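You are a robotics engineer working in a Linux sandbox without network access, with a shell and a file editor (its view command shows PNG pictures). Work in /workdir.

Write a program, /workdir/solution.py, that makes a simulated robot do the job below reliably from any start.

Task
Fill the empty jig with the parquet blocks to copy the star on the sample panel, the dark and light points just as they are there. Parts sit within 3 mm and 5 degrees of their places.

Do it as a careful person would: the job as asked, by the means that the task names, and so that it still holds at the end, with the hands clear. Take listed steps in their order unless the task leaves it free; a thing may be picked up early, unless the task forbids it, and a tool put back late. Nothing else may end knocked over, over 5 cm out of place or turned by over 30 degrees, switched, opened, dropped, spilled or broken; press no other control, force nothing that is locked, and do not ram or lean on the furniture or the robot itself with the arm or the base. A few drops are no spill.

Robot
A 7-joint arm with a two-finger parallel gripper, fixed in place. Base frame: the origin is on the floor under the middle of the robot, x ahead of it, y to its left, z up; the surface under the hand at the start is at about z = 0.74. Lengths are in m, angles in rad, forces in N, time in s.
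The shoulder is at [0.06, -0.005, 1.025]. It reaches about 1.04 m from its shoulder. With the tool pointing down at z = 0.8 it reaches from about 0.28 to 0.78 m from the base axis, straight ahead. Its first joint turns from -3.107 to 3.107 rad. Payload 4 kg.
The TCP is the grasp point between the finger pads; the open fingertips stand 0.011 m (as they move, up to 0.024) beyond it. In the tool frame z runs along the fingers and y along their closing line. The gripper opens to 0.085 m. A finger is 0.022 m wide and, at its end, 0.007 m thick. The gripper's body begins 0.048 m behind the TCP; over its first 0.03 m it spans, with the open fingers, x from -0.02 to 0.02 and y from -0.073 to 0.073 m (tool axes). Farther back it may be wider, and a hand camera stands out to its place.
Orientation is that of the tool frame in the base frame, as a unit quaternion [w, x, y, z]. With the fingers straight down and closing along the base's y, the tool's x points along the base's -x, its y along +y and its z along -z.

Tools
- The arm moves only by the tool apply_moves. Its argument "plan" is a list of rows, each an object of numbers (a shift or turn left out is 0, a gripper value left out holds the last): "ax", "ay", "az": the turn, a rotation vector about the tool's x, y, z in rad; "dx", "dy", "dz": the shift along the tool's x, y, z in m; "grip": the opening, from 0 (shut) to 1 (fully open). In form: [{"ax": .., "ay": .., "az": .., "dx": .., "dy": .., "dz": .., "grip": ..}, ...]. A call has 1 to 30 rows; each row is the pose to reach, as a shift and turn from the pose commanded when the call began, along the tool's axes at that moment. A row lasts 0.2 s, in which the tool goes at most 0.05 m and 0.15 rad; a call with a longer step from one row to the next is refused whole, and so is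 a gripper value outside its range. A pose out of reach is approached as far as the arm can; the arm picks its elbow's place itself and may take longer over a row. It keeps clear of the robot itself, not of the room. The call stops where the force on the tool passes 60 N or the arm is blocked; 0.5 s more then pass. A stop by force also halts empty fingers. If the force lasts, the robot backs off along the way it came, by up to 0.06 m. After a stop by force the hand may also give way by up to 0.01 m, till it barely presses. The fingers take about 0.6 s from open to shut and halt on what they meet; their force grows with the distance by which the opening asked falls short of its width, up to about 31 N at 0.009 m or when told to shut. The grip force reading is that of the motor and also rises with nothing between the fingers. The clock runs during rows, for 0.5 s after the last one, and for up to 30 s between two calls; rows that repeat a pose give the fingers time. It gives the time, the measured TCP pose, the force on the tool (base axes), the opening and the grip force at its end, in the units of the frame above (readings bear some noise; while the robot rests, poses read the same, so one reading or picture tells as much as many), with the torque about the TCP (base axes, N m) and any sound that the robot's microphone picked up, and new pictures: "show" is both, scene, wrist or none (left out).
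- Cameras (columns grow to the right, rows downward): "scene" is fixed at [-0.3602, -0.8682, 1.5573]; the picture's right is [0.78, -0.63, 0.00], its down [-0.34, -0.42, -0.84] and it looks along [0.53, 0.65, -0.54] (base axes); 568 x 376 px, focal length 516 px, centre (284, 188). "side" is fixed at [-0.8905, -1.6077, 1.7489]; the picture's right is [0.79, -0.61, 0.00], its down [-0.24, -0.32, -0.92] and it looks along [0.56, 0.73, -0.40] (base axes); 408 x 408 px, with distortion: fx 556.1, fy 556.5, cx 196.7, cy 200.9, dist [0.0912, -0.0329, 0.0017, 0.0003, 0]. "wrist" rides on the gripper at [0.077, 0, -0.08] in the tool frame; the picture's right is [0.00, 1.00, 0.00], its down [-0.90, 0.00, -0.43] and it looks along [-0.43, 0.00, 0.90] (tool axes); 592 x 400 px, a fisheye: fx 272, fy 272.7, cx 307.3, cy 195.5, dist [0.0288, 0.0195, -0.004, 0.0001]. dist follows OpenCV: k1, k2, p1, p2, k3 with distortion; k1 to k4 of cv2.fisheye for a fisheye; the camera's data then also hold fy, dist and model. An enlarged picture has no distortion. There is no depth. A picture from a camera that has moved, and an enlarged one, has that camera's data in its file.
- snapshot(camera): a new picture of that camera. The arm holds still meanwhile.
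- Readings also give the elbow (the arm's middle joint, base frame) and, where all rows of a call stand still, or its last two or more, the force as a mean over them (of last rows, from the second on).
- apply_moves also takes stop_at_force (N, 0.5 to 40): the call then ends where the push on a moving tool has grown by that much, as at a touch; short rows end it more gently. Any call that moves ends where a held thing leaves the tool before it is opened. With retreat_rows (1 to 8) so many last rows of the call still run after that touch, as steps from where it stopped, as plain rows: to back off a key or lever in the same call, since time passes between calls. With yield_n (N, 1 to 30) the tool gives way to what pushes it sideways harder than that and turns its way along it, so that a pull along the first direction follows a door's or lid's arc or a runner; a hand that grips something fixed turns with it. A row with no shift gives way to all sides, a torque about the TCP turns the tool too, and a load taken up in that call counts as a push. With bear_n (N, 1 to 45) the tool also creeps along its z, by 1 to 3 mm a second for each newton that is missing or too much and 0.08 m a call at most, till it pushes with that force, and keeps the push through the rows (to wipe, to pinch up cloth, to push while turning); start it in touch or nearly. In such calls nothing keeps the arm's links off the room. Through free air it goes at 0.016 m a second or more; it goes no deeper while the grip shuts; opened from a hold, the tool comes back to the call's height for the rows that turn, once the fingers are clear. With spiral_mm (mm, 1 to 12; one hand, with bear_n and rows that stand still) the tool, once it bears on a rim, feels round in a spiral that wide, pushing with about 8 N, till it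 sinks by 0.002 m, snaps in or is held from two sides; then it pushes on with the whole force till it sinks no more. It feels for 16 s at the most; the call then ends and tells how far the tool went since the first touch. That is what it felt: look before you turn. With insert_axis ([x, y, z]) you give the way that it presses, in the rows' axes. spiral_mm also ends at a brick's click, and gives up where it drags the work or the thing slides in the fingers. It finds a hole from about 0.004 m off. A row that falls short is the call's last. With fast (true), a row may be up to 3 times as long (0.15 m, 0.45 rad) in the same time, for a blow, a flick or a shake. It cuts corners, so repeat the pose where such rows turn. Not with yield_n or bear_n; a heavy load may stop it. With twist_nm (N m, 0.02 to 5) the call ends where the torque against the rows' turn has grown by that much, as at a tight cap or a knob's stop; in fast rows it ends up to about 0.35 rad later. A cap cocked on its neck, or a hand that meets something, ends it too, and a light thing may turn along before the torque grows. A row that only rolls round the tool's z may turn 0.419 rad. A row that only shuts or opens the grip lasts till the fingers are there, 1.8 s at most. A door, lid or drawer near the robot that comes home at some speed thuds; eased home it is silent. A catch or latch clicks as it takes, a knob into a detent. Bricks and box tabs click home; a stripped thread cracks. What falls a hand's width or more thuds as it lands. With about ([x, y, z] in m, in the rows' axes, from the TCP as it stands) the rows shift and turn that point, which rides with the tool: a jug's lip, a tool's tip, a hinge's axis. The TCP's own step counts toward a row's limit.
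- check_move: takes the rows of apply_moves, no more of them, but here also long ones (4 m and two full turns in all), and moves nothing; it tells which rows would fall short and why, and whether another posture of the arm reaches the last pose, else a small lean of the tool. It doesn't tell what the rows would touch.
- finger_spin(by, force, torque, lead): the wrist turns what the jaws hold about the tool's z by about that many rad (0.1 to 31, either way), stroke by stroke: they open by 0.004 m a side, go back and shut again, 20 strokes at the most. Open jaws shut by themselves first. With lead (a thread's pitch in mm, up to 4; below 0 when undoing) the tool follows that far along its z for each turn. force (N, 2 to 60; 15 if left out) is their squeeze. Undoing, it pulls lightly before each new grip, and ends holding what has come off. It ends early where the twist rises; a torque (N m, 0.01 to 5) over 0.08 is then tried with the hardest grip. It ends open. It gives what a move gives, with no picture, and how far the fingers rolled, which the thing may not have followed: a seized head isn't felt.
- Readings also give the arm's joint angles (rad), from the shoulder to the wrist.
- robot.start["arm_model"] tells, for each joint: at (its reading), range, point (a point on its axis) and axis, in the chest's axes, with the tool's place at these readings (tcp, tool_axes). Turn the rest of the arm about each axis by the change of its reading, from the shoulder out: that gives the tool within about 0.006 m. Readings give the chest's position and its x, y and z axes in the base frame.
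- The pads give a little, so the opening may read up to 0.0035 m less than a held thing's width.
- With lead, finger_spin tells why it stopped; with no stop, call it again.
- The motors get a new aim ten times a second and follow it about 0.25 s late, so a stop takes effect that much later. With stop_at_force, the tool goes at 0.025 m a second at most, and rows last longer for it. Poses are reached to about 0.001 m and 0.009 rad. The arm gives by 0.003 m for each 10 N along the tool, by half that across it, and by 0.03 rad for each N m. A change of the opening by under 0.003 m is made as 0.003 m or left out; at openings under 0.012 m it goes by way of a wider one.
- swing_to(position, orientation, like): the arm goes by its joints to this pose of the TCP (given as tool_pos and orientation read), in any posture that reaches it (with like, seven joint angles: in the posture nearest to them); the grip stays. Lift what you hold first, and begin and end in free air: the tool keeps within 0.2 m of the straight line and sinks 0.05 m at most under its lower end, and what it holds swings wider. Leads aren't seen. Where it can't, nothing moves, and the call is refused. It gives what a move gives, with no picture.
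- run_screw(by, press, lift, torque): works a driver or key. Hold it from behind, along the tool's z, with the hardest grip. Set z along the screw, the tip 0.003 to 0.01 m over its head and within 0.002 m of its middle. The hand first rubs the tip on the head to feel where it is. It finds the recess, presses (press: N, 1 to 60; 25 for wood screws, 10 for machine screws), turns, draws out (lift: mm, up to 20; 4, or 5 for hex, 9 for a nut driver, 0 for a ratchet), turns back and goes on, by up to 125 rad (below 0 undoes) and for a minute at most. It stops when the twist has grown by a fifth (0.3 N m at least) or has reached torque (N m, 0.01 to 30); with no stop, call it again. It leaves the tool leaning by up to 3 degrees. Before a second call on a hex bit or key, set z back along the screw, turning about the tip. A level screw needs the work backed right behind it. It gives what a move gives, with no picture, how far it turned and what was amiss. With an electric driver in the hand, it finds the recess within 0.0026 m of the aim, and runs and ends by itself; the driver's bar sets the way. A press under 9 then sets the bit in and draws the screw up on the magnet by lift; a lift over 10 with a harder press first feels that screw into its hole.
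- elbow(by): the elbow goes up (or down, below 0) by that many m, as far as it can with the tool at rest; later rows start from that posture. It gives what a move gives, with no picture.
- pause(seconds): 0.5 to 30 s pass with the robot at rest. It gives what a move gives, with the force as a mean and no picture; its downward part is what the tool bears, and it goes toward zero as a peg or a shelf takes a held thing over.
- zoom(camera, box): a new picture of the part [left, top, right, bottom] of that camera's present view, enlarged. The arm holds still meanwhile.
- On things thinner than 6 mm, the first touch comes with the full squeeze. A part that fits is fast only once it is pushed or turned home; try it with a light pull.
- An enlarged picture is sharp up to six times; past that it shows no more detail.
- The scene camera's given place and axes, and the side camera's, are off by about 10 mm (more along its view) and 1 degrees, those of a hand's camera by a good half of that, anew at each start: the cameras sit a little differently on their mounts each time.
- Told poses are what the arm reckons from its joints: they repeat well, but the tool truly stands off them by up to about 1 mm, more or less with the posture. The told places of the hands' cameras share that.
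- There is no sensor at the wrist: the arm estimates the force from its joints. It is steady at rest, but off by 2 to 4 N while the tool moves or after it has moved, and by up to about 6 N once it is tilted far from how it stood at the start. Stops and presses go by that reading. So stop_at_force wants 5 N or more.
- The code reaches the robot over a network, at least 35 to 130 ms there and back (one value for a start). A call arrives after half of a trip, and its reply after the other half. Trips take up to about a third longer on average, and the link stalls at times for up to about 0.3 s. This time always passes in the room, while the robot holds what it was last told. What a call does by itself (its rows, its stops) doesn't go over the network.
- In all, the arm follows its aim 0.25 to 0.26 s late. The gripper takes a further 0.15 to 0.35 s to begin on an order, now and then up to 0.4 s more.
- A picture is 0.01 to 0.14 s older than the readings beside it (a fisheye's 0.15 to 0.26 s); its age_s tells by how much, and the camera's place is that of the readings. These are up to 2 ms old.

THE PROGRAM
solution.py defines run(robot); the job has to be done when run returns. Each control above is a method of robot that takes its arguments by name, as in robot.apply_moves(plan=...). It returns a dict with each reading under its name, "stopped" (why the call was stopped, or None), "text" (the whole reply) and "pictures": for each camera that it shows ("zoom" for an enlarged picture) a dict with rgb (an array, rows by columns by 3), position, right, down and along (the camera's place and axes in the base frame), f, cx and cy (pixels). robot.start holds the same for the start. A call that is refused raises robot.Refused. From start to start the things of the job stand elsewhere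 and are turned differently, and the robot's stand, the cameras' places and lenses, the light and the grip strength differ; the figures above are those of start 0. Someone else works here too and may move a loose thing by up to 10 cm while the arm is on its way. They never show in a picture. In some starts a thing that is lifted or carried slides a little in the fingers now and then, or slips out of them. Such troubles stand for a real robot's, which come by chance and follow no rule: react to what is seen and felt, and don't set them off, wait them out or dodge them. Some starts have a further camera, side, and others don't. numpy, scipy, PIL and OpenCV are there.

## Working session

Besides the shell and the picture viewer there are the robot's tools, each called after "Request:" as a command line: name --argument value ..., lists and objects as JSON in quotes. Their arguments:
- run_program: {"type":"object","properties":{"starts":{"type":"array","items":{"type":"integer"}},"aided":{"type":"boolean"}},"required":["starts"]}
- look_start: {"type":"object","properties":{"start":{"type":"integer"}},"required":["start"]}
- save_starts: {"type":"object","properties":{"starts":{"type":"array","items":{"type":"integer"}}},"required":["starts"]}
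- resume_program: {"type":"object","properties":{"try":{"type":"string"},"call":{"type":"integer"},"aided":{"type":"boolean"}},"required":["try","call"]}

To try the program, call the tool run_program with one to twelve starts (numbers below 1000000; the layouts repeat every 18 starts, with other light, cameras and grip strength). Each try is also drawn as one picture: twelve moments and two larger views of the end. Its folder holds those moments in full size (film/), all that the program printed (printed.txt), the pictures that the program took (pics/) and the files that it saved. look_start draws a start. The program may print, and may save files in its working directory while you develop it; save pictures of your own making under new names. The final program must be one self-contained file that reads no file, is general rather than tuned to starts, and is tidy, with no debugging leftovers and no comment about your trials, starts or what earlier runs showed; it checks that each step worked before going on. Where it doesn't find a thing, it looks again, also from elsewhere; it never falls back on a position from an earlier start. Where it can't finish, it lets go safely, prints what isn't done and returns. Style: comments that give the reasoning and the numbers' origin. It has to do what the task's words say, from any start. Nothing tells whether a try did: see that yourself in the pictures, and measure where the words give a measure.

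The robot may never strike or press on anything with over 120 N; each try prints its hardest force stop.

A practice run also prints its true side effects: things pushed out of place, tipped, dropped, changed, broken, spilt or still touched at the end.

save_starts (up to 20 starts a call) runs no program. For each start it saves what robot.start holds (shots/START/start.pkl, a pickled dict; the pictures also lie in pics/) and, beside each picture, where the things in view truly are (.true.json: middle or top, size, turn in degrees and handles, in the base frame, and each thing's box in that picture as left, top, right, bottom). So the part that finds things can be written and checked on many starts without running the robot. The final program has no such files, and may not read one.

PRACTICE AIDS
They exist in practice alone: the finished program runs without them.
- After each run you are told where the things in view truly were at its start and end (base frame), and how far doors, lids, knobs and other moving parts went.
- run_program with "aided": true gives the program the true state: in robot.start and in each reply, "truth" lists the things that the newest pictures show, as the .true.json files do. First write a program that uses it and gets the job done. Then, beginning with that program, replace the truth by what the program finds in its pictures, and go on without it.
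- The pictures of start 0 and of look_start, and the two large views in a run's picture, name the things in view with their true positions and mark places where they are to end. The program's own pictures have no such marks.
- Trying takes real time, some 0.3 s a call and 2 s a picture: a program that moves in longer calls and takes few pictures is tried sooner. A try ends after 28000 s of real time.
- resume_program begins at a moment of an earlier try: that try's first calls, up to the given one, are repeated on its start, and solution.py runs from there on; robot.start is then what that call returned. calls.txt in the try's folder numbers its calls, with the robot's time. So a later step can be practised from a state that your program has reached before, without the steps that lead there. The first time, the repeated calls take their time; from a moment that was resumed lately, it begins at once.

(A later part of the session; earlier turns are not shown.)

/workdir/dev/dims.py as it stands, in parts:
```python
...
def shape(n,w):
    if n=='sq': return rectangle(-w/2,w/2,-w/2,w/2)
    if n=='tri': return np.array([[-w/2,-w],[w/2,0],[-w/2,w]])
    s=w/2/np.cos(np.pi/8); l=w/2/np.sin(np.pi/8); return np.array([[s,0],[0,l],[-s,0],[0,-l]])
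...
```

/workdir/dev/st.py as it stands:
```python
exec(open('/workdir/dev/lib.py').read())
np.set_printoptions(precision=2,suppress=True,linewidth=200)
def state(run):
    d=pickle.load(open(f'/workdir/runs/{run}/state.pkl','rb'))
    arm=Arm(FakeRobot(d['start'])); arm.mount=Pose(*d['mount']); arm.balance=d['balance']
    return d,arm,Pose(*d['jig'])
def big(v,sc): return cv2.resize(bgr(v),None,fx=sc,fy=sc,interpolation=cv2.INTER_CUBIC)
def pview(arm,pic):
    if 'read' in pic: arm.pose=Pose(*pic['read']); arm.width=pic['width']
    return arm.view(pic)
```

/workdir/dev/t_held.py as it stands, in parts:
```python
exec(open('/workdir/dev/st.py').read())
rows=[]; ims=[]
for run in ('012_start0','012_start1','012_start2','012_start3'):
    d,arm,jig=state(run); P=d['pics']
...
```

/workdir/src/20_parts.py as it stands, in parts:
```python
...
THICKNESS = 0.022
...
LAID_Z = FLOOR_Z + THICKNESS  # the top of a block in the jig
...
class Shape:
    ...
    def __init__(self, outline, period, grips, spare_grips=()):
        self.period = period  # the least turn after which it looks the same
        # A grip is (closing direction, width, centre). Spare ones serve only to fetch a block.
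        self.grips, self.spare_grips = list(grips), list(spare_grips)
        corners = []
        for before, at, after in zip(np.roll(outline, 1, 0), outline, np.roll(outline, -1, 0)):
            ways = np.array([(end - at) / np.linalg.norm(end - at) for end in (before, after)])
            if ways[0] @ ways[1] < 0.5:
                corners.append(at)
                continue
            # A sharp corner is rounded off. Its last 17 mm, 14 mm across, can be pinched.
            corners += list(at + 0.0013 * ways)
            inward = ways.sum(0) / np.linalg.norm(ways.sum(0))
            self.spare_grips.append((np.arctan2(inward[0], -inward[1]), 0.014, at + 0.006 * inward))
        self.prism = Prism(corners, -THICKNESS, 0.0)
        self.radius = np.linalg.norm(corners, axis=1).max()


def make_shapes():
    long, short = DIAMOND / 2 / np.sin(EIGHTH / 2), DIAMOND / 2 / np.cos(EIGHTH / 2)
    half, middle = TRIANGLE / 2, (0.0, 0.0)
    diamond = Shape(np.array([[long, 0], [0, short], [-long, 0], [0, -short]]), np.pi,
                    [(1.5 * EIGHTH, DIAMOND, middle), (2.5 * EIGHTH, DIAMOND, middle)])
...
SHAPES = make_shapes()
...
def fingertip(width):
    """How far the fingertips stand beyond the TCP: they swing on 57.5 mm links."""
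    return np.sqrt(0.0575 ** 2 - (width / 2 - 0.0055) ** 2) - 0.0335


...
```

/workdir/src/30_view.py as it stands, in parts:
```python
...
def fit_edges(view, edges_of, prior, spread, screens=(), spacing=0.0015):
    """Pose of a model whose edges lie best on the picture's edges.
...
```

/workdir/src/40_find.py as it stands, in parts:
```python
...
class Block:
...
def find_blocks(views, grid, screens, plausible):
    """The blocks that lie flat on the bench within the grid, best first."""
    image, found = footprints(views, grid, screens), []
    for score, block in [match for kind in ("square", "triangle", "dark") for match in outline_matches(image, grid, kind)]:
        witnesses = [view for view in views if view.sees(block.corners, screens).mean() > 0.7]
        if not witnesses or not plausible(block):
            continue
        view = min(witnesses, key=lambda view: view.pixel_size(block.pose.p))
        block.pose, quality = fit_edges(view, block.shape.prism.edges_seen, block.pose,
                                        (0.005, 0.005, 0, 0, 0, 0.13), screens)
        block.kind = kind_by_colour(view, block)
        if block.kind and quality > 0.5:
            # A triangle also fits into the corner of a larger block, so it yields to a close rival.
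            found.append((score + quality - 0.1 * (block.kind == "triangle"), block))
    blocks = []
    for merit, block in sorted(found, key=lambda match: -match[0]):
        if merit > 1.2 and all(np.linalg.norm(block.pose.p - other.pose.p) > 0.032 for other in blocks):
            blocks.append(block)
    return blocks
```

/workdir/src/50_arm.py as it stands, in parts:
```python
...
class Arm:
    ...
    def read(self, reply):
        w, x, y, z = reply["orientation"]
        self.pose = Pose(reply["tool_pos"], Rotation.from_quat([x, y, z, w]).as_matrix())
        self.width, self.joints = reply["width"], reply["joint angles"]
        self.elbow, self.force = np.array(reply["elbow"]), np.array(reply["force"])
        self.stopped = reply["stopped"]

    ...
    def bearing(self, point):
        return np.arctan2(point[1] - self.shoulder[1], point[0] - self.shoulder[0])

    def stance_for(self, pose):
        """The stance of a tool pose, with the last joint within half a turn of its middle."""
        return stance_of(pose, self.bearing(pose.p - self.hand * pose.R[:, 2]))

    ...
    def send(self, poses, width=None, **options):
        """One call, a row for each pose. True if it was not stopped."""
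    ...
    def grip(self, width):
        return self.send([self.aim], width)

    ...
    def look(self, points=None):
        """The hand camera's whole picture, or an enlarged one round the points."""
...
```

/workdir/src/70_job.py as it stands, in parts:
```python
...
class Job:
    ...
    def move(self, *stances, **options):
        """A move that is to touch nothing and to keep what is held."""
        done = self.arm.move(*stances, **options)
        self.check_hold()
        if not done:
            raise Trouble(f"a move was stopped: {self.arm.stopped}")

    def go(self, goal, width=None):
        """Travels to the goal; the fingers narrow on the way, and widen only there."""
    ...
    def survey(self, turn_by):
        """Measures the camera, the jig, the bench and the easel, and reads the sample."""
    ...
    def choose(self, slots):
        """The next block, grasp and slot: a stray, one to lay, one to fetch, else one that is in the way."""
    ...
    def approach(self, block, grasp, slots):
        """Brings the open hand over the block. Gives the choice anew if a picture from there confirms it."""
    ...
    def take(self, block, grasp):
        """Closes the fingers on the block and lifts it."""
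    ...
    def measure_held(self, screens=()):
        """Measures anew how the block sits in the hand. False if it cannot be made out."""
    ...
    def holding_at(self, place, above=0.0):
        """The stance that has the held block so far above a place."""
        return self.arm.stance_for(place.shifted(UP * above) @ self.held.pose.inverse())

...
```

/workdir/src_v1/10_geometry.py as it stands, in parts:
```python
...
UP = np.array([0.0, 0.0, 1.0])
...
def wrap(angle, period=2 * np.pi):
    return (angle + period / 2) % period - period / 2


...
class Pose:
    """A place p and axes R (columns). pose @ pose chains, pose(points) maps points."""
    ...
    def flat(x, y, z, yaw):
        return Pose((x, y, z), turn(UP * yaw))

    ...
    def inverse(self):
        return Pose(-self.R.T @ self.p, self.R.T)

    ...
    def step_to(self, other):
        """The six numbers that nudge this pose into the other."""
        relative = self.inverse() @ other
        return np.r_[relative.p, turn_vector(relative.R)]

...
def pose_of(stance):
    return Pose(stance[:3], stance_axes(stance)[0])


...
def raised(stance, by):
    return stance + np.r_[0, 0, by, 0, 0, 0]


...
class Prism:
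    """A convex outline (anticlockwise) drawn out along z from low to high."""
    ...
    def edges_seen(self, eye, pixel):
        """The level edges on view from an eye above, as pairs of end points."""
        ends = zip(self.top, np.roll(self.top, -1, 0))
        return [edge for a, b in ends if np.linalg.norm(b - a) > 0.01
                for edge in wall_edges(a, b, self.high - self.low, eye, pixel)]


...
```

View /workdir/tmp.png

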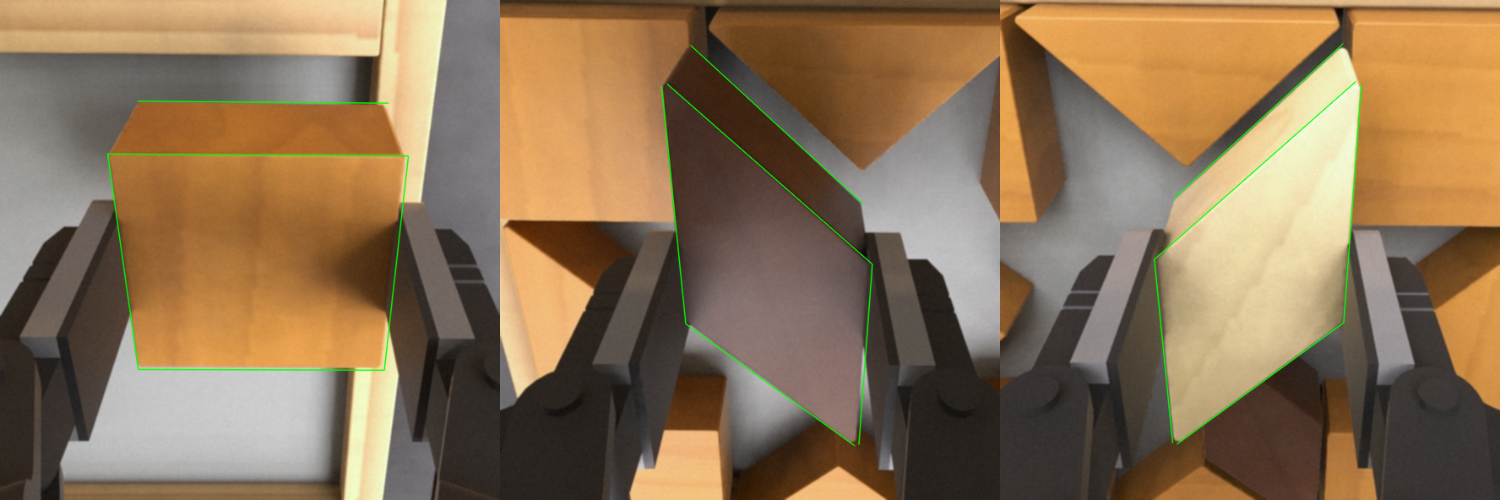

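```bash
cd /workdir && cat > dev/t_held2.py <<'E'
exec(open('/workdir/dev/st.py').read())
items=[]
for run in ('012_start0','012_start1','012_start2','012_start3'):
    d,arm,jig=state(run); P=d['pics']
    for i,p in enumerate(P):
        h=p['world']['held']
        if h and 'dist' not in p and not P[i-2]['world']['held']: items.append((run,pview(arm,p),h))
def rounded(prism,r):
    def edges(eye,pixel):
        out=[]
        for a,b in prism.edges_seen(eye,pixel):
            o=np.cross(b-a,UP); o/=np.linalg.norm(o); s=eye-(a+b)/2; t=np.arctan2(s@o,s[2])
            if a[2]<-0.01: sh=-o+UP+(o*np.cos(t)-UP*np.sin(t))
            elif t<0: sh=-o-UP+(o*np.cos(t)-UP*np.sin(t))
            else: sh=(-o-UP)*0.29
            out.append((a+r*sh,b+r*sh))
        return out
    return edges
def simple(prism,r):
    def edges(eye,pixel):
        out=[]
        for a,b in prism.edges_seen(eye,pixel):
            o=np.cross(b-a,UP); o/=np.linalg.norm(o)
            sh=-o+UP*(1 if a[2]<-0.01 else -1); out.append((a+r*sh,b+r*sh))
        return out
    return edges
for model,r in ((simple,0),(simple,0.00015),(simple,0.00025),(rounded,0.0006),(rounded,0.001)):
    res={}
    for run,v,h in items:
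        held=Pose(h[1],h[2]); pose=v.tool@held; frame=Pose(pose.p,v.tool.R); inner=frame.inverse()@pose; E=model(SHAPES[h[0]].prism,r)
        f,q=fit_edges(v,lambda eye,px:[(inner(a),inner(b)) for a,b in E(inner.inverse()(eye),px)],frame,(0.003,0.002,0.003,0.03,0.05,0.04))
        dd=frame.step_to(f)*1e3
        if q>0.8 and np.abs(dd[:3]).max()<2.8: res.setdefault(h[0],[]).append(np.r_[dd,q])
    print(model.__name__,r)
    for k,x in res.items(): print('  ',k.ljust(8),len(x),np.mean(x,0),np.std(x,0)[:6])
E
python dev/t_held2.py
```

```text
simple 0
   square   16 [-0.82 -0.02  1.25 -0.56 -1.35 -1.28  0.99] [0.26 0.36 0.2  5.78 5.3  3.21]
   triangle 15 [-0.98  0.19  1.35 -3.28 -1.33  1.39  0.99] [ 0.4   0.44  0.22 11.23 13.75  7.26]
   dark     12 [-1.12  0.31  1.31 -0.63  5.49 -1.22  0.99] [0.34 0.21 0.23 9.11 7.85 3.52]
   light    12 [-0.76  0.23  1.11  0.33 -4.16  1.75  0.99] [0.25 0.38 0.19 5.33 6.64 3.09]
simple 0.00015
   square   16 [-0.28 -0.04  0.44 -0.21  0.62 -1.1   0.99] [0.27 0.31 0.18 5.63 5.2  3.38]
   triangle 16 [-0.21  0.16  0.44 -2.81 -0.37  1.13  0.98] [ 0.38  0.49  0.61 11.32 14.58  7.45]
   dark     12 [-0.44  0.3   0.35  0.27  7.72 -0.74  0.99] [ 0.36  0.24  0.25 10.32  6.79  3.74]
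   light    12 [-0.1   0.22  0.15  0.65 -3.2   1.56  0.99] [0.25 0.38 0.16 5.82 6.45 3.02]
simple 0.00025
   square   16 [ 0.08 -0.04 -0.09 -0.35  1.83 -1.22  0.99] [0.27 0.31 0.18 5.59 5.27 3.4 ]
   triangle 16 [ 0.31  0.14 -0.26 -3.65 -1.19  0.6   0.98] [ 0.38  0.5   0.63 12.49 13.8   7.28]
   dark     12 [-0.06  0.29 -0.26 -1.37  9.62 -0.67  1.  ] [0.3  0.26 0.22 9.93 6.34 3.82]
   light    12 [ 0.34  0.22 -0.49  1.05 -2.55  1.53  0.99] [0.25 0.38 0.14 6.4  6.23 2.97]
rounded 0.0006
   square   16 [-0.28 -0.03  0.44 -0.53 -0.55 -1.28  1.  ] [0.28 0.3  0.21 5.37 5.2  3.08]
   triangle 15 [-0.35  0.18  0.43 -3.96 -1.62  0.86  0.99] [ 0.37  0.49  0.21 11.26 13.61  7.26]
   dark     12 [-0.57  0.3   0.4  -1.38  8.31 -0.88  1.  ] [0.29 0.23 0.22 7.38 6.03 4.04]
   light    12 [-0.17  0.21  0.17 -0.81 -3.95  0.82  0.99] [0.25 0.37 0.16 5.49 6.09 3.19]
rounded 0.001
   square   16 [ 0.07 -0.03 -0.07 -1.34 -0.51 -1.93  0.99] [0.29 0.31 0.21 5.08 5.52 3.07]
   triangle 16 [ 0.08  0.14 -0.04 -3.06 -1.28  0.37  0.99] [ 0.42  0.53  0.63 11.13 15.44  7.09]
   dark     12 [-0.17  0.31 -0.24 -1.48  8.75 -1.    1.  ] [0.29 0.25 0.23 6.5  6.18 4.72]
   light    12 [ 0.23  0.2  -0.46 -1.63 -3.79  0.11  0.99] [0.25 0.38 0.15 6.11 6.01 3.67]
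```

```bash
cd /workdir && python - <<'E'
def sub(p,a,b,n=1):
    s=open(p).read(); assert s.count(a)>=1,(p,a); open(p,'w').write(s.replace(a,b) if n==0 else s.replace(a,b,n))
p='src/20_parts.py'
sub(p,'''        self.radius = np.linalg.norm(corners, axis=1).max()
''','''        self.radius = np.linalg.norm(corners, axis=1).max()
        # Its edges are rounded too, and so show in pictures 0.2 mm inside each face.
        sides = self.prism.normals[:-2, :2]
        before = np.roll(sides, 1, 0)
        mitres = (sides + before) / (1 + (sides * before).sum(1, keepdims=True))
        self.edges_seen = Prism(self.prism.outline - 0.0002 * mitres, 0.0002 - THICKNESS, -0.0002).edges_seen
''')
sub('src/40_find.py','block.shape.prism.edges_seen','block.shape.edges_seen')
sub('src/70_job.py','shape.prism.edges_seen','shape.edges_seen',0)
E
cat > dev/x_exp3.py <<'E'
def run(robot):
    np.set_printoptions(precision=2, suppress=True, linewidth=200)
    out=open('trace.txt','w')
    def P(*a): print(*a,file=out,flush=True)
    job=Job(robot); job.survey(0.0); arm=job.arm; jig=job.room.jig
    y=jig.p[1]
    kind='dark' if y<0.1 else 'triangle' if y<0.2 else 'light' if y<0.3 else 'square'
    slots=[s for s in job.slots if s.kind==kind]
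    c=None
    while not c: c=job.approach(*job.choose(slots)[:2],slots)
    block,grasp,slot=c; job.take(block,grasp)
    held0=job.held.pose; w=arm.width
    yaw=arm.bearing(jig.p)+np.pi/2
    st=np.r_[jig.p[:2],0.83,yaw,0,0]; job.go(st)
    place=(pose_of(st)@held0); place=Pose.flat(*place.p[:2],LAID_Z,place.yaw)
    def see(pose):
        b=Block(kind,pose); v=arm.look(b.corners)
        f,q=fit_edges(v,b.shape.edges_seen,pose,(0.005,0.005,0,0,0,0.1)); return f,q,v
    for rep in range(3):
        for h in (-0.0003,0.004,0.009):
            for mode in 'AC':
                if not job.held:
                    job.move(job_st,step=0.01,settle=1); arm.grip(job.squeeze); job.held=Block(kind,arm.pose.inverse()@now)
                    job.move(raised(arm.stance,0.012),step=0.01)
                arm.move(job.holding_at(place,h),step=0.004,settle=1)
                if arm.width<w-0.004: P('lost'); return
                job.measure_held(); before=arm.pose@job.held.pose; t0=arm.pose
                if mode=='C': arm.send([arm.aim]*2,w-0.001); arm.send([arm.aim]*2,w+0.003)
                arm.send([arm.aim]*3,w+0.009); job.held=None
                now,q,v=see(Pose.flat(*before.p[:2],LAID_Z,before.yaw))
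                P(kind,mode,f'h{(before.p[2]-LAID_Z)*1e3:.1f} tilt{np.degrees(before.tilt):.1f} q{q:.2f}',((now.p-before.p)@t0.R)[:2]*1e3,f'{np.degrees(wrap(now.yaw-before.yaw)):.2f}','arm',t0.step_to(arm.pose)[:3]*1e3)
                job_st=arm.stance_for(now@held0.inverse())
    job.move(raised(arm.stance,0.03),step=0.02)
    now,q,v=see(now)
    for press,d,a in ((0.002,(0.002,0),0),(0.002,(0,0.002),0),(0.002,(-0.002,0),0.03),(0.001,(0,-0.002),-0.03),(0.003,(0.001,0.001),0),(0.001,(-0.001,-0.001),0),(0.002,(0,0),0)):
        c=now(np.r_[SHAPES[kind].prism.outline.mean(0),0])
        s=np.r_[c[:2],LAID_Z+fingertip(0),yaw,0,0]
        job.move(raised(s,0.004),width=0.0,settle=3)
        arm.move(raised(s,-press),step=0.002,settle=1); F=arm.force; t0=arm.pose
        arm.move(raised(s,-press)+np.r_[d,0,a,0,0],step=0.001,settle=1); t1=arm.pose; F1=arm.force
        arm.move(raised(arm.stance,0.03),step=0.01,width=None); arm.grip(0.085)
        new,q,v=see(now)
        P('nudge',press,d,a,'F',F,F1,'z',round((t0.p[2]-s[2])*1e3,1),'tool',(t1.p-t0.p)[:2]*1e3,f'{wrap(t1.yaw-t0.yaw):.3f}','block',(new.p-now.p)[:2]*1e3,f'{wrap(new.yaw-now.yaw):.3f} q{q:.2f}'); now=new
        arm.grip(0.0)
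E
dev/build.sh dev/x_exp3.py
```

```text
(no output)
```

Request:
run_program --starts '[0,2,5,1]'

```text
start 0: the program crashed; ended at 121 s after 89 calls; force stops 0; side effects: none; picture: runs/013_start0/film.png
truly, at the start (base frame, m): walnut diamond middle [0.446, 0.192, 0.751], turned 77.0 degrees; maple diamond middle [0.449, -0.183, 0.751], turned -165.0 degrees; walnut diamond middle [0.413, -0.415, 0.751], turned -118.0 degrees; maple diamond middle [0.326, 0.269, 0.751], turned -74.0 degrees; walnut diamond middle [0.306, -0.013, 0.751], turned -153.0 degrees; maple diamond middle [0.336, -0.217, 0.751], turned -96.0 degrees; walnut diamond middle [0.302, -0.412, 0.751], turned 7.0 degrees; maple diamond middle [0.455, 0.367, 0.751], turned 92.0 degrees; oak triangle middle [0.559, 0.138, 0.751], turned 43.0 degrees; oak triangle middle [0.632, -0.158, 0.751], turned 169.0 degrees; oak triangle middle [0.68, 0.203, 0.751], turned -126.0 degrees; oak triangle middle [0.517, -0.342, 0.751], turned -179.0 degrees; oak square middle [0.694, 0.317, 0.751], turned -23.0 degrees; oak square middle [0.549, -0.157, 0.751], turned 41.0 degrees; oak square middle [0.593, 0.352, 0.751], turned -149.0 degrees; oak square middle [0.727, -0.18, 0.751], turned 142.0 degrees
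truly, at the end (base frame, m): walnut diamond middle [0.463, 0.01, 0.763], turned -165.0 degrees; maple diamond middle [0.449, -0.183, 0.751], turned -165.0 degrees; walnut diamond middle [0.413, -0.415, 0.751], turned -118.0 degrees; maple diamond middle [0.326, 0.269, 0.751], turned -74.0 degrees; walnut diamond middle [0.306, -0.013, 0.751], turned -153.0 degrees; maple diamond middle [0.336, -0.217, 0.751], turned -96.0 degrees; walnut diamond middle [0.302, -0.412, 0.751], turned 7.0 degrees; maple diamond middle [0.455, 0.367, 0.751], turned 92.0 degrees; oak triangle middle [0.559, 0.138, 0.751], turned 43.0 degrees; oak triangle middle [0.632, -0.158, 0.751], turned 169.0 degrees; oak triangle middle [0.68, 0.203, 0.751], turned -126.0 degrees; oak triangle middle [0.517, -0.342, 0.751], turned -179.0 degrees; oak square middle [0.694, 0.317, 0.751], turned -23.0 degrees; oak square middle [0.549, -0.157, 0.751], turned 41.0 degrees; oak square middle [0.593, 0.352, 0.751], turned -149.0 degrees; oak square middle [0.727, -0.18, 0.751], turned 142.0 degrees
Traceback (most recent call last):
  File "solution.py", line 1540, in run
    job.move(raised(arm.stance,0.012),step=0.01)
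    ~~~~~~~~^^^^^^^^^^^^^^^^^^^^^^^^^^^^^^^^^^^^
  File "solution.py", line 1118, in move
    self.check_hold()
    ~~~~~~~~~~~~~~~^^
  File "solution.py", line 1113, in check_hold
    raise Trouble(f"a {self.dropped[-1].kind} block slipped out of the fingers")
<run_path>.Trouble: a dark block slipped out of the fingers

start 2: the program ran to its end; ended at 278 s after 228 calls; force stops 0; side effects: none; picture: runs/013_start2/film.png
truly, at the start (base frame, m): walnut diamond middle [0.474, 0.395, 0.751], turned -85.0 degrees; maple diamond middle [0.457, -0.02, 0.751], turned 121.0 degrees; walnut diamond middle [0.327, -0.071, 0.751], turned -92.0 degrees; maple diamond middle [0.301, 0.223, 0.751], turned -169.0 degrees; walnut diamond middle [0.32, 0.433, 0.751], turned -108.0 degrees; maple diamond middle [0.42, -0.178, 0.751], turned -98.0 degrees; walnut diamond middle [0.301, 0.014, 0.751], turned -19.0 degrees; maple diamond middle [0.355, 0.508, 0.751], turned -82.0 degrees; oak triangle middle [0.49, 0.316, 0.751], turned -116.0 degrees; oak triangle middle [0.559, -0.194, 0.751], turned 125.0 degrees; oak triangle middle [0.551, 0.488, 0.751], turned 60.0 degrees; oak triangle middle [0.311, -0.276, 0.751], turned 77.0 degrees; oak square middle [0.654, 0.379, 0.751], turned -180.0 degrees; oak square middle [0.661, 0.002, 0.751], turned -102.0 degrees; oak square middle [0.641, 0.482, 0.751], turned -144.0 degrees; oak square middle [0.585, -0.082, 0.751], turned 59.0 degrees
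truly, at the end (base frame, m): walnut diamond middle [0.474, 0.395, 0.751], turned -85.0 degrees; maple diamond middle [0.457, -0.02, 0.751], turned 121.0 degrees; walnut diamond middle [0.327, -0.071, 0.751], turned -92.0 degrees; maple diamond middle [0.301, 0.223, 0.751], turned -169.0 degrees; walnut diamond middle [0.32, 0.433, 0.751], turned -108.0 degrees; maple diamond middle [0.42, -0.178, 0.751], turned -98.0 degrees; walnut diamond middle [0.301, 0.014, 0.751], turned -19.0 degrees; maple diamond middle [0.355, 0.508, 0.751], turned -82.0 degrees; oak triangle middle [0.46, 0.159, 0.763], turned 22.0 degrees; oak triangle middle [0.559, -0.194, 0.751], turned 125.0 degrees; oak triangle middle [0.551, 0.488, 0.751], turned 60.0 degrees; oak triangle middle [0.311, -0.276, 0.751], turned 77.0 degrees; oak square middle [0.654, 0.379, 0.751], turned -180.0 degrees; oak square middle [0.661, 0.002, 0.751], turned -102.0 degrees; oak square middle [0.641, 0.482, 0.751], turned -144.0 degrees; oak square middle [0.585, -0.082, 0.751], turned 59.0 degrees

start 5: the program ran to its end; ended at 265 s after 227 calls; force stops 0; side effects: none; picture: runs/013_start5/film.png
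truly, at the start (base frame, m): walnut diamond middle [0.407, 0.277, 0.751], turned 14.0 degrees; maple diamond middle [0.457, 0.042, 0.751], turned -88.0 degrees; walnut diamond middle [0.402, 0.132, 0.751], turned -171.0 degrees; maple diamond middle [0.432, 0.468, 0.751], turned -81.0 degrees; walnut diamond middle [0.707, 0.373, 0.751], turned -104.0 degrees; maple diamond middle [0.435, -0.089, 0.751], turned -24.0 degrees; walnut diamond middle [0.514, -0.214, 0.751], turned 23.0 degrees; maple diamond middle [0.481, 0.553, 0.751], turned -117.0 degrees; oak triangle middle [0.572, 0.516, 0.751], turned -179.0 degrees; oak triangle middle [0.355, 0.004, 0.751], turned -6.0 degrees; oak triangle middle [0.6, 0.601, 0.751], turned -69.0 degrees; oak triangle middle [0.527, -0.081, 0.751], turned 149.0 degrees; oak square middle [0.699, 0.574, 0.751], turned 69.0 degrees; oak square middle [0.636, -0.034, 0.751], turned 22.0 degrees; oak square middle [0.698, 0.466, 0.751], turned 154.0 degrees; oak square middle [0.733, -0.064, 0.751], turned 3.0 degrees
truly, at the end (base frame, m): walnut diamond middle [0.407, 0.277, 0.751], turned 14.0 degrees; maple diamond middle [0.561, 0.208, 0.763], turned 2.0 degrees; walnut diamond middle [0.402, 0.132, 0.751], turned -171.0 degrees; maple diamond middle [0.432, 0.468, 0.751], turned -81.0 degrees; walnut diamond middle [0.707, 0.373, 0.751], turned -104.0 degrees; maple diamond middle [0.435, -0.089, 0.751], turned -24.0 degrees; walnut diamond middle [0.514, -0.214, 0.751], turned 23.0 degrees; maple diamond middle [0.481, 0.553, 0.751], turned -117.0 degrees; oak triangle middle [0.572, 0.516, 0.751], turned -179.0 degrees; oak triangle middle [0.355, 0.004, 0.751], turned -6.0 degrees; oak triangle middle [0.6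, 0.601, 0.751], turned -69.0 degrees; oak triangle middle [0.527, -0.081, 0.751], turned 149.0 degrees; oak square middle [0.699, 0.574, 0.751], turned 69.0 degrees; oak square middle [0.636, -0.034, 0.751], turned 22.0 degrees; oak square middle [0.698, 0.466, 0.751], turned 154.0 degrees; oak square middle [0.733, -0.064, 0.751], turned 3.0 degrees

start 1: the program ran to its end; ended at 279 s after 227 calls; force stops 0; side effects: none; picture: runs/013_start1/film.png
truly, at the start (base frame, m): walnut diamond middle [-0.002, 0.514, 0.751], turned 149.0 degrees; maple diamond middle [0.215, 0.323, 0.751], turned -32.0 degrees; walnut diamond middle [0.085, 0.391, 0.751], turned -170.0 degrees; maple diamond middle [0.023, 0.638, 0.751], turned -51.0 degrees; walnut diamond middle [0.072, 0.595, 0.751], turned 137.0 degrees; maple diamond middle [0.299, 0.198, 0.751], turned 128.0 degrees; walnut diamond middle [0.435, 0.464, 0.751], turned -143.0 degrees; maple diamond middle [-0.07, 0.741, 0.751], turned -40.0 degrees; oak triangle middle [0.141, 0.68, 0.751], turned -145.0 degrees; oak triangle middle [0.417, 0.216, 0.751], turned 18.0 degrees; oak triangle middle [0.056, 0.797, 0.751], turned 40.0 degrees; oak triangle middle [0.407, 0.104, 0.751], turned 76.0 degrees; oak square middle [0.254, 0.821, 0.751], turned 23.0 degrees; oak square middle [0.352, 0.292, 0.751], turned 109.0 degrees; oak square middle [0.137, 0.847, 0.751], turned -95.0 degrees; oak square middle [0.525, 0.325, 0.751], turned -120.0 degrees
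truly, at the end (base frame, m): walnut diamond middle [-0.002, 0.514, 0.751], turned 149.0 degrees; maple diamond middle [0.215, 0.323, 0.751], turned -32.0 degrees; walnut diamond middle [0.085, 0.391, 0.751], turned -170.0 degrees; maple diamond middle [0.023, 0.638, 0.751], turned -51.0 degrees; walnut diamond middle [0.072, 0.595, 0.751], turned 137.0 degrees; maple diamond middle [0.299, 0.198, 0.751], turned 128.0 degrees; walnut diamond middle [0.435, 0.464, 0.751], turned -143.0 degrees; maple diamond middle [-0.07, 0.741, 0.751], turned -40.0 degrees; oak triangle middle [0.141, 0.68, 0.751], turned -145.0 degrees; oak triangle middle [0.417, 0.216, 0.751], turned 18.0 degrees; oak triangle middle [0.056, 0.797, 0.751], turned 40.0 degrees; oak triangle middle [0.407, 0.104, 0.751], turned 76.0 degrees; oak square middle [0.254, 0.821, 0.751], turned 23.0 degrees; oak square middle [0.213, 0.51, 0.763], turned 163.0 degrees; oak square middle [0.137, 0.847, 0.751], turned -95.0 degrees; oak square middle [0.525, 0.325, 0.751], turned -120.0 degrees
```

```bash
cd /workdir && for s in 0 2 5 1; do sort -s -k2,3 runs/013_start$s/trace.txt; done
```

```text
dark A h0.1 tilt1.0 q0.99 [ 0.17 -0.04] 0.18 arm [-0.1 -0.2  1. ]
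dark A h0.1 tilt0.6 q0.92 [0.23 0.06] 0.07 arm [0. 0. 0.]
dark A h4.4 tilt1.0 q0.97 [-0.04  0.24] 0.63 arm [-0.   0.1 -0. ]
dark A h8.5 tilt0.6 q0.99 [-0.01 -1.06] -0.49 arm [-0.1 -0.  -0.1]
dark C h0.3 tilt0.5 q0.97 [0.   0.18] 0.24 arm [-0.01  0.2   0.1 ]
dark C h3.5 tilt0.9 q0.98 [ 0.22 -0.09] 0.46 arm [-0.3  -0.11 -0.2 ]
dark C h8.9 tilt0.7 q1.00 [-0.   -1.31] -0.56 arm [-0.   0.1  0.1]
nudge 0.001 (-0.001, -0.001) 0 F [0.  0.4 4.7] [1.1 1.4 4.6] z -0.0 tool [-0.4 -0.5] -0.000 block [-1.17 -0.73] -0.000 q0.93
nudge 0.001 (0, -0.002) -0.03 F [-1.2  0.   3.8] [0.3 2.2 5.2] z 0.1 tool [-0.2 -0.9] -0.029 block [-0.49 -0.95] -0.004 q0.92
nudge 0.002 (-0.002, 0) 0.03 F [-0.1 -0.5  5.6] [ 1.7 -0.6  6.7] z -0.0 tool [-0.2  0.3] 0.032 block [-1.81  0.24] 0.007 q0.95
nudge 0.002 (0, 0.002) 0 F [-1.9  0.3  6.8] [-2.9 -2.3 10.7] z 0.1 tool [0.  0.1] 0.003 block [-0.03  0.57] 0.002 q0.95
nudge 0.002 (0, 0) 0 F [-1.4 -0.6  7.3] [-2.  -0.9 11.4] z 0.1 tool [0. 0.] 0.000 block [0.32 0.07] 0.001 q0.91
nudge 0.002 (0.002, 0) 0 F [-0.7  0.   6.2] [-3.7 -1.3 11.7] z 0.1 tool [0.5 0.2] 0.000 block [0.6  0.04] -0.002 q0.95
nudge 0.003 (0.001, 0.001) 0 F [-2.2 -0.5  9.4] [-4.4 -2.4 16. ] z 0.1 tool [-0.1 -0.1] -0.000 block [0.27 0.04] 0.001 q0.93
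triangle A h0.3 tilt0.6 q1.00 [-0.38 -0.05] 0.35 arm [ 0.07 -0.19  0.4 ]
triangle A h0.4 tilt0.5 q1.00 [-0.35 -0.09] 0.08 arm [0. 0. 0.]
triangle A h0.5 tilt0.6 q1.00 [-0.26  0.23] 0.01 arm [-0.11  0.28  0.3 ]
triangle A h3.6 tilt0.7 q1.00 [-0.88  0.03] -0.18 arm [-0.04  0.09 -0.2 ]
triangle A h3.9 tilt0.7 q1.00 [-0.44 -0.35] 0.48 arm [-0.13  0.06 -0.1 ]
triangle A h4.4 tilt0.8 q0.99 [-0.2  -2.26] -0.24 arm [-0.04  0.09 -0.1 ]
triangle A h8.7 tilt0.7 q0.96 [-1.28  1.28] 2.07 arm [-0.47  0.35  0.1 ]
triangle A h8.9 tilt0.6 q0.99 [-1.23 -2.78] -0.27 arm [-0.04  0.09 -0.1 ]
triangle A h9.5 tilt0.7 q0.96 [-0.32 -3.45] -0.05 arm [-0.09 -0.04 -0.  ]
triangle C h0.1 tilt0.6 q0.99 [-0.11 -0.09] 0.36 arm [ 0.04 -0.09  0.1 ]
triangle C h0.3 tilt0.6 q1.00 [-0.38  0.  ] 0.44 arm [-0.13  0.06  0.1 ]
triangle C h0.3 tilt0.7 q1.00 [-0.34 -0.17] 0.16 arm [-0.06 -0.13 -0.  ]
triangle C h3.8 tilt0.7 q1.00 [-0.13 -0.14] 0.43 arm [ 0.04 -0.09  0.1 ]
triangle C h3.9 tilt0.5 q1.00 [-0.12 -0.01] 0.07 arm [-0.04  0.09 -0.2 ]
triangle C h4.5 tilt1.0 q0.98 [ 0.07 -0.19] 0.44 arm [ 0.   0.  -0.3]
triangle C h8.8 tilt0.7 q1.00 [-0.2   0.04] -0.15 arm [-0.04  0.09 -0.1 ]
triangle C h8.8 tilt0.7 q0.98 [-0.31 -0.37] 0.02 arm [-0.04  0.09 -0.3 ]
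triangle C h9.0 tilt1.0 q0.98 [0.14 0.22] -0.11 arm [ 0.22  0.52 -0.1 ]
nudge 0.001 (-0.001, -0.001) 0 F [-1.   0.1  1.6] [0.4 0.9 2.9] z -0.2 tool [-1.1 -0.6] -0.000 block [-1.34 -0.7 ] 0.001 q1.00
nudge 0.001 (0, -0.002) -0.03 F [-1.4  0.6  2.2] [-2.2  1.9  3.8] z -0.1 tool [-0.1 -1.1] -0.027 block [-0.04 -1.37] -0.004 q1.00
nudge 0.002 (-0.002, 0) 0.03 F [-1.6 -1.1  5.6] [ 1.7 -0.3  5.4] z -0.1 tool [-0.8  0.1] 0.024 block [-2.15 -0.35] 0.010 q1.00
nudge 0.002 (0, 0.002) 0 F [-2.   0.4  5.7] [-1.2 -0.8  7.8] z -0.1 tool [0.1 0.4] 0.000 block [0.22 1.3 ] 0.001 q1.00
nudge 0.002 (0, 0) 0 F [-1.4  0.1  3.4] [-2.1 -0.3  4.3] z -0.3 tool [0. 0.] 0.000 block [-0.1  -0.22] -0.001 q1.00
nudge 0.002 (0.002, 0) 0 F [-2.7  0.9  4.8] [-3.6 -0.2  4.1] z -0.0 tool [1.6 0.2] 0.000 block [3.02 0.37] -0.000 q0.97
nudge 0.003 (0.001, 0.001) 0 F [-1.5 -0.5  7.2] [-5.7 -1.3 10.4] z -0.3 tool [0.7 0.5] 0.000 block [0.77 0.38] 0.000 q1.00
light A h0.2 tilt0.5 q1.00 [-0.13 -0.04] -0.02 arm [0. 0. 0.]
light A h0.3 tilt0.5 q1.00 [-0.18 -0.1 ] -0.05 arm [0. 0. 0.]
light A h0.4 tilt0.9 q1.00 [-0.39  0.11] 0.03 arm [-0.21  0.25  1.  ]
light A h3.8 tilt0.6 q1.00 [-0.51  0.17] -0.02 arm [ 0.05  0.13 -0.1 ]
light A h4.1 tilt0.5 q1.00 [-0.81  1.43] -0.69 arm [0. 0. 0.]
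light A h4.6 tilt0.5 q1.00 [-0.31  0.03] -0.41 arm [-0.  -0.  -0.1]
light A h9.4 tilt0.5 q1.00 [-0.44  2.19] 1.25 arm [ 0.04 -0.09  0.  ]
light A h9.5 tilt0.4 q1.00 [-1.17  1.9 ] -0.06 arm [-0.09 -0.04 -0.1 ]
light A h9.5 tilt0.7 q1.00 [-1.82  2.23] -3.80 arm [-0.  -0.  -0.1]
light C h0.2 tilt0.4 q1.00 [-0.04 -0.15] -0.05 arm [-0.05 -0.13  0.2 ]
light C h0.3 tilt0.4 q1.00 [-0.08 -0.31] -0.23 arm [-0.02 -0.22  0.5 ]
light C h0.4 tilt0.5 q1.00 [0.11 0.96] 0.90 arm [-0.16  0.91  0.59]
light C h4.0 tilt0.4 q1.00 [-0.3  -0.01] -0.43 arm [-0.04  0.09 -0.2 ]
light C h4.4 tilt0.6 q1.00 [-0.37  0.12] 0.35 arm [ 0.03  0.45 -0.  ]
light C h4.4 tilt0.8 q1.00 [-0.47 -0.26] -0.38 arm [-0.15 -0.17  0.1 ]
light C h9.1 tilt0.7 q1.00 [-0.16  0.03] -0.01 arm [ 0.02  0.22 -0.2 ]
light C h9.4 tilt0.7 q1.00 [-0.21 -0.33] -0.13 arm [-0.   0.   0.2]
light C h9.7 tilt0.6 q1.00 [ 0.02 -2.34] 1.33 arm [0.05 0.13 0.1 ]
nudge 0.001 (-0.001, -0.001) 0 F [-0.6  0.6  2.9] [2.  1.1 3.5] z -0.0 tool [ 0.1 -0.5] 0.000 block [-1.45 -1.73] 0.000 q1.00
nudge 0.001 (0, -0.002) -0.03 F [2.2 1.5 4.4] [2.1 2.3 2.7] z -0.2 tool [-1.1 -1.6] -0.031 block [-0.99 -2.08] -0.004 q1.00
nudge 0.002 (-0.002, 0) 0.03 F [-1.1  0.1  4.4] [2.2 0.2 6.5] z -0.0 tool [-0.7  0.3] 0.030 block [-0.61 -0.15] 0.007 q1.00
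nudge 0.002 (0, 0.002) 0 F [ 0.5 -0.9  4.2] [ 0.6 -2.2  4. ] z -0.0 tool [0.3 1.8] 0.000 block [-0.15  1.89] -0.000 q1.00
nudge 0.002 (0, 0) 0 F [ 1.6 -1.   5.8] [ 1.6 -1.6  7.7] z -0.1 tool [0. 0.] 0.000 block [ 0.24 -0.2 ] 0.000 q1.00
nudge 0.002 (0.002, 0) 0 F [-0.2 -0.1  5.5] [-0.3  0.5  5.6] z -0.0 tool [0.4 0.4] 0.002 block [0.91 0.65] 0.002 q1.00
nudge 0.003 (0.001, 0.001) 0 F [ 0.  -2.1  5.3] [ 0.5 -4.5 11.9] z -0.0 tool [0.1 0.9] 0.002 block [0.67 0.92] 0.001 q1.00
square A h0.1 tilt0.4 q0.83 [0.02 0.08] 0.01 arm [ 0.03  0.1  -0.2 ]
square A h0.1 tilt0.5 q0.85 [0.05 0.  ] 0.01 arm [-0.  -0.  -0.1]
square A h0.3 tilt0.7 q0.80 [-0.04 -0.1 ] 0.04 arm [0. 0. 0.]
square A h3.6 tilt0.5 q0.99 [-0.05 -0.25] -0.09 arm [ 0.03  0.1  -0.1 ]
square A h3.9 tilt0.7 q0.98 [-0.04  0.15] 0.26 arm [ 0.03  0.1  -0.2 ]
square A h3.9 tilt0.6 q0.93 [-0.05  0.15] -0.52 arm [-0.07  0.12 -0.1 ]
square A h8.5 tilt0.6 q1.00 [0.84 1.18] 0.52 arm [-0.07  0.12 -0.2 ]
square A h8.9 tilt0.6 q0.95 [-0.21  0.19] 0.71 arm [ 0.03  0.1  -0.2 ]
square A h9.0 tilt0.7 q0.98 [0.14 0.05] 0.63 arm [0. 0. 0.]
square C h0.1 tilt0.7 q0.91 [-0.12  0.17] 0.03 arm [-0.76  0.23  0.4 ]
square C h0.1 tilt0.5 q0.86 [ 0.2 -0.1] -0.22 arm [ 0.07 -0.12  0.1 ]
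square C h0.1 tilt0.6 q0.98 [-0.42 -0.24] -0.15 arm [-0.43 -0.39  0.5 ]
square C h4.1 tilt0.7 q0.98 [-0.26  0.03] 0.08 arm [0. 0. 0.]
square C h4.3 tilt0.7 q0.98 [-0.13  0.21] 0.80 arm [-0.04  0.22 -0.3 ]
square C h4.3 tilt0.7 q0.88 [-0.   -0.14] -0.38 arm [-0.03 -0.1   0.  ]
square C h8.6 tilt0.6 q0.96 [ 0.89 -0.45] -0.18 arm [ 0.03  0.1  -0.1 ]
square C h9.2 tilt0.7 q0.99 [-0.11  0.04] -0.72 arm [ 0.03  0.1  -0.1 ]
square C h9.2 tilt0.6 q0.97 [-0.04  0.01] -0.70 arm [0. 0. 0.]
```

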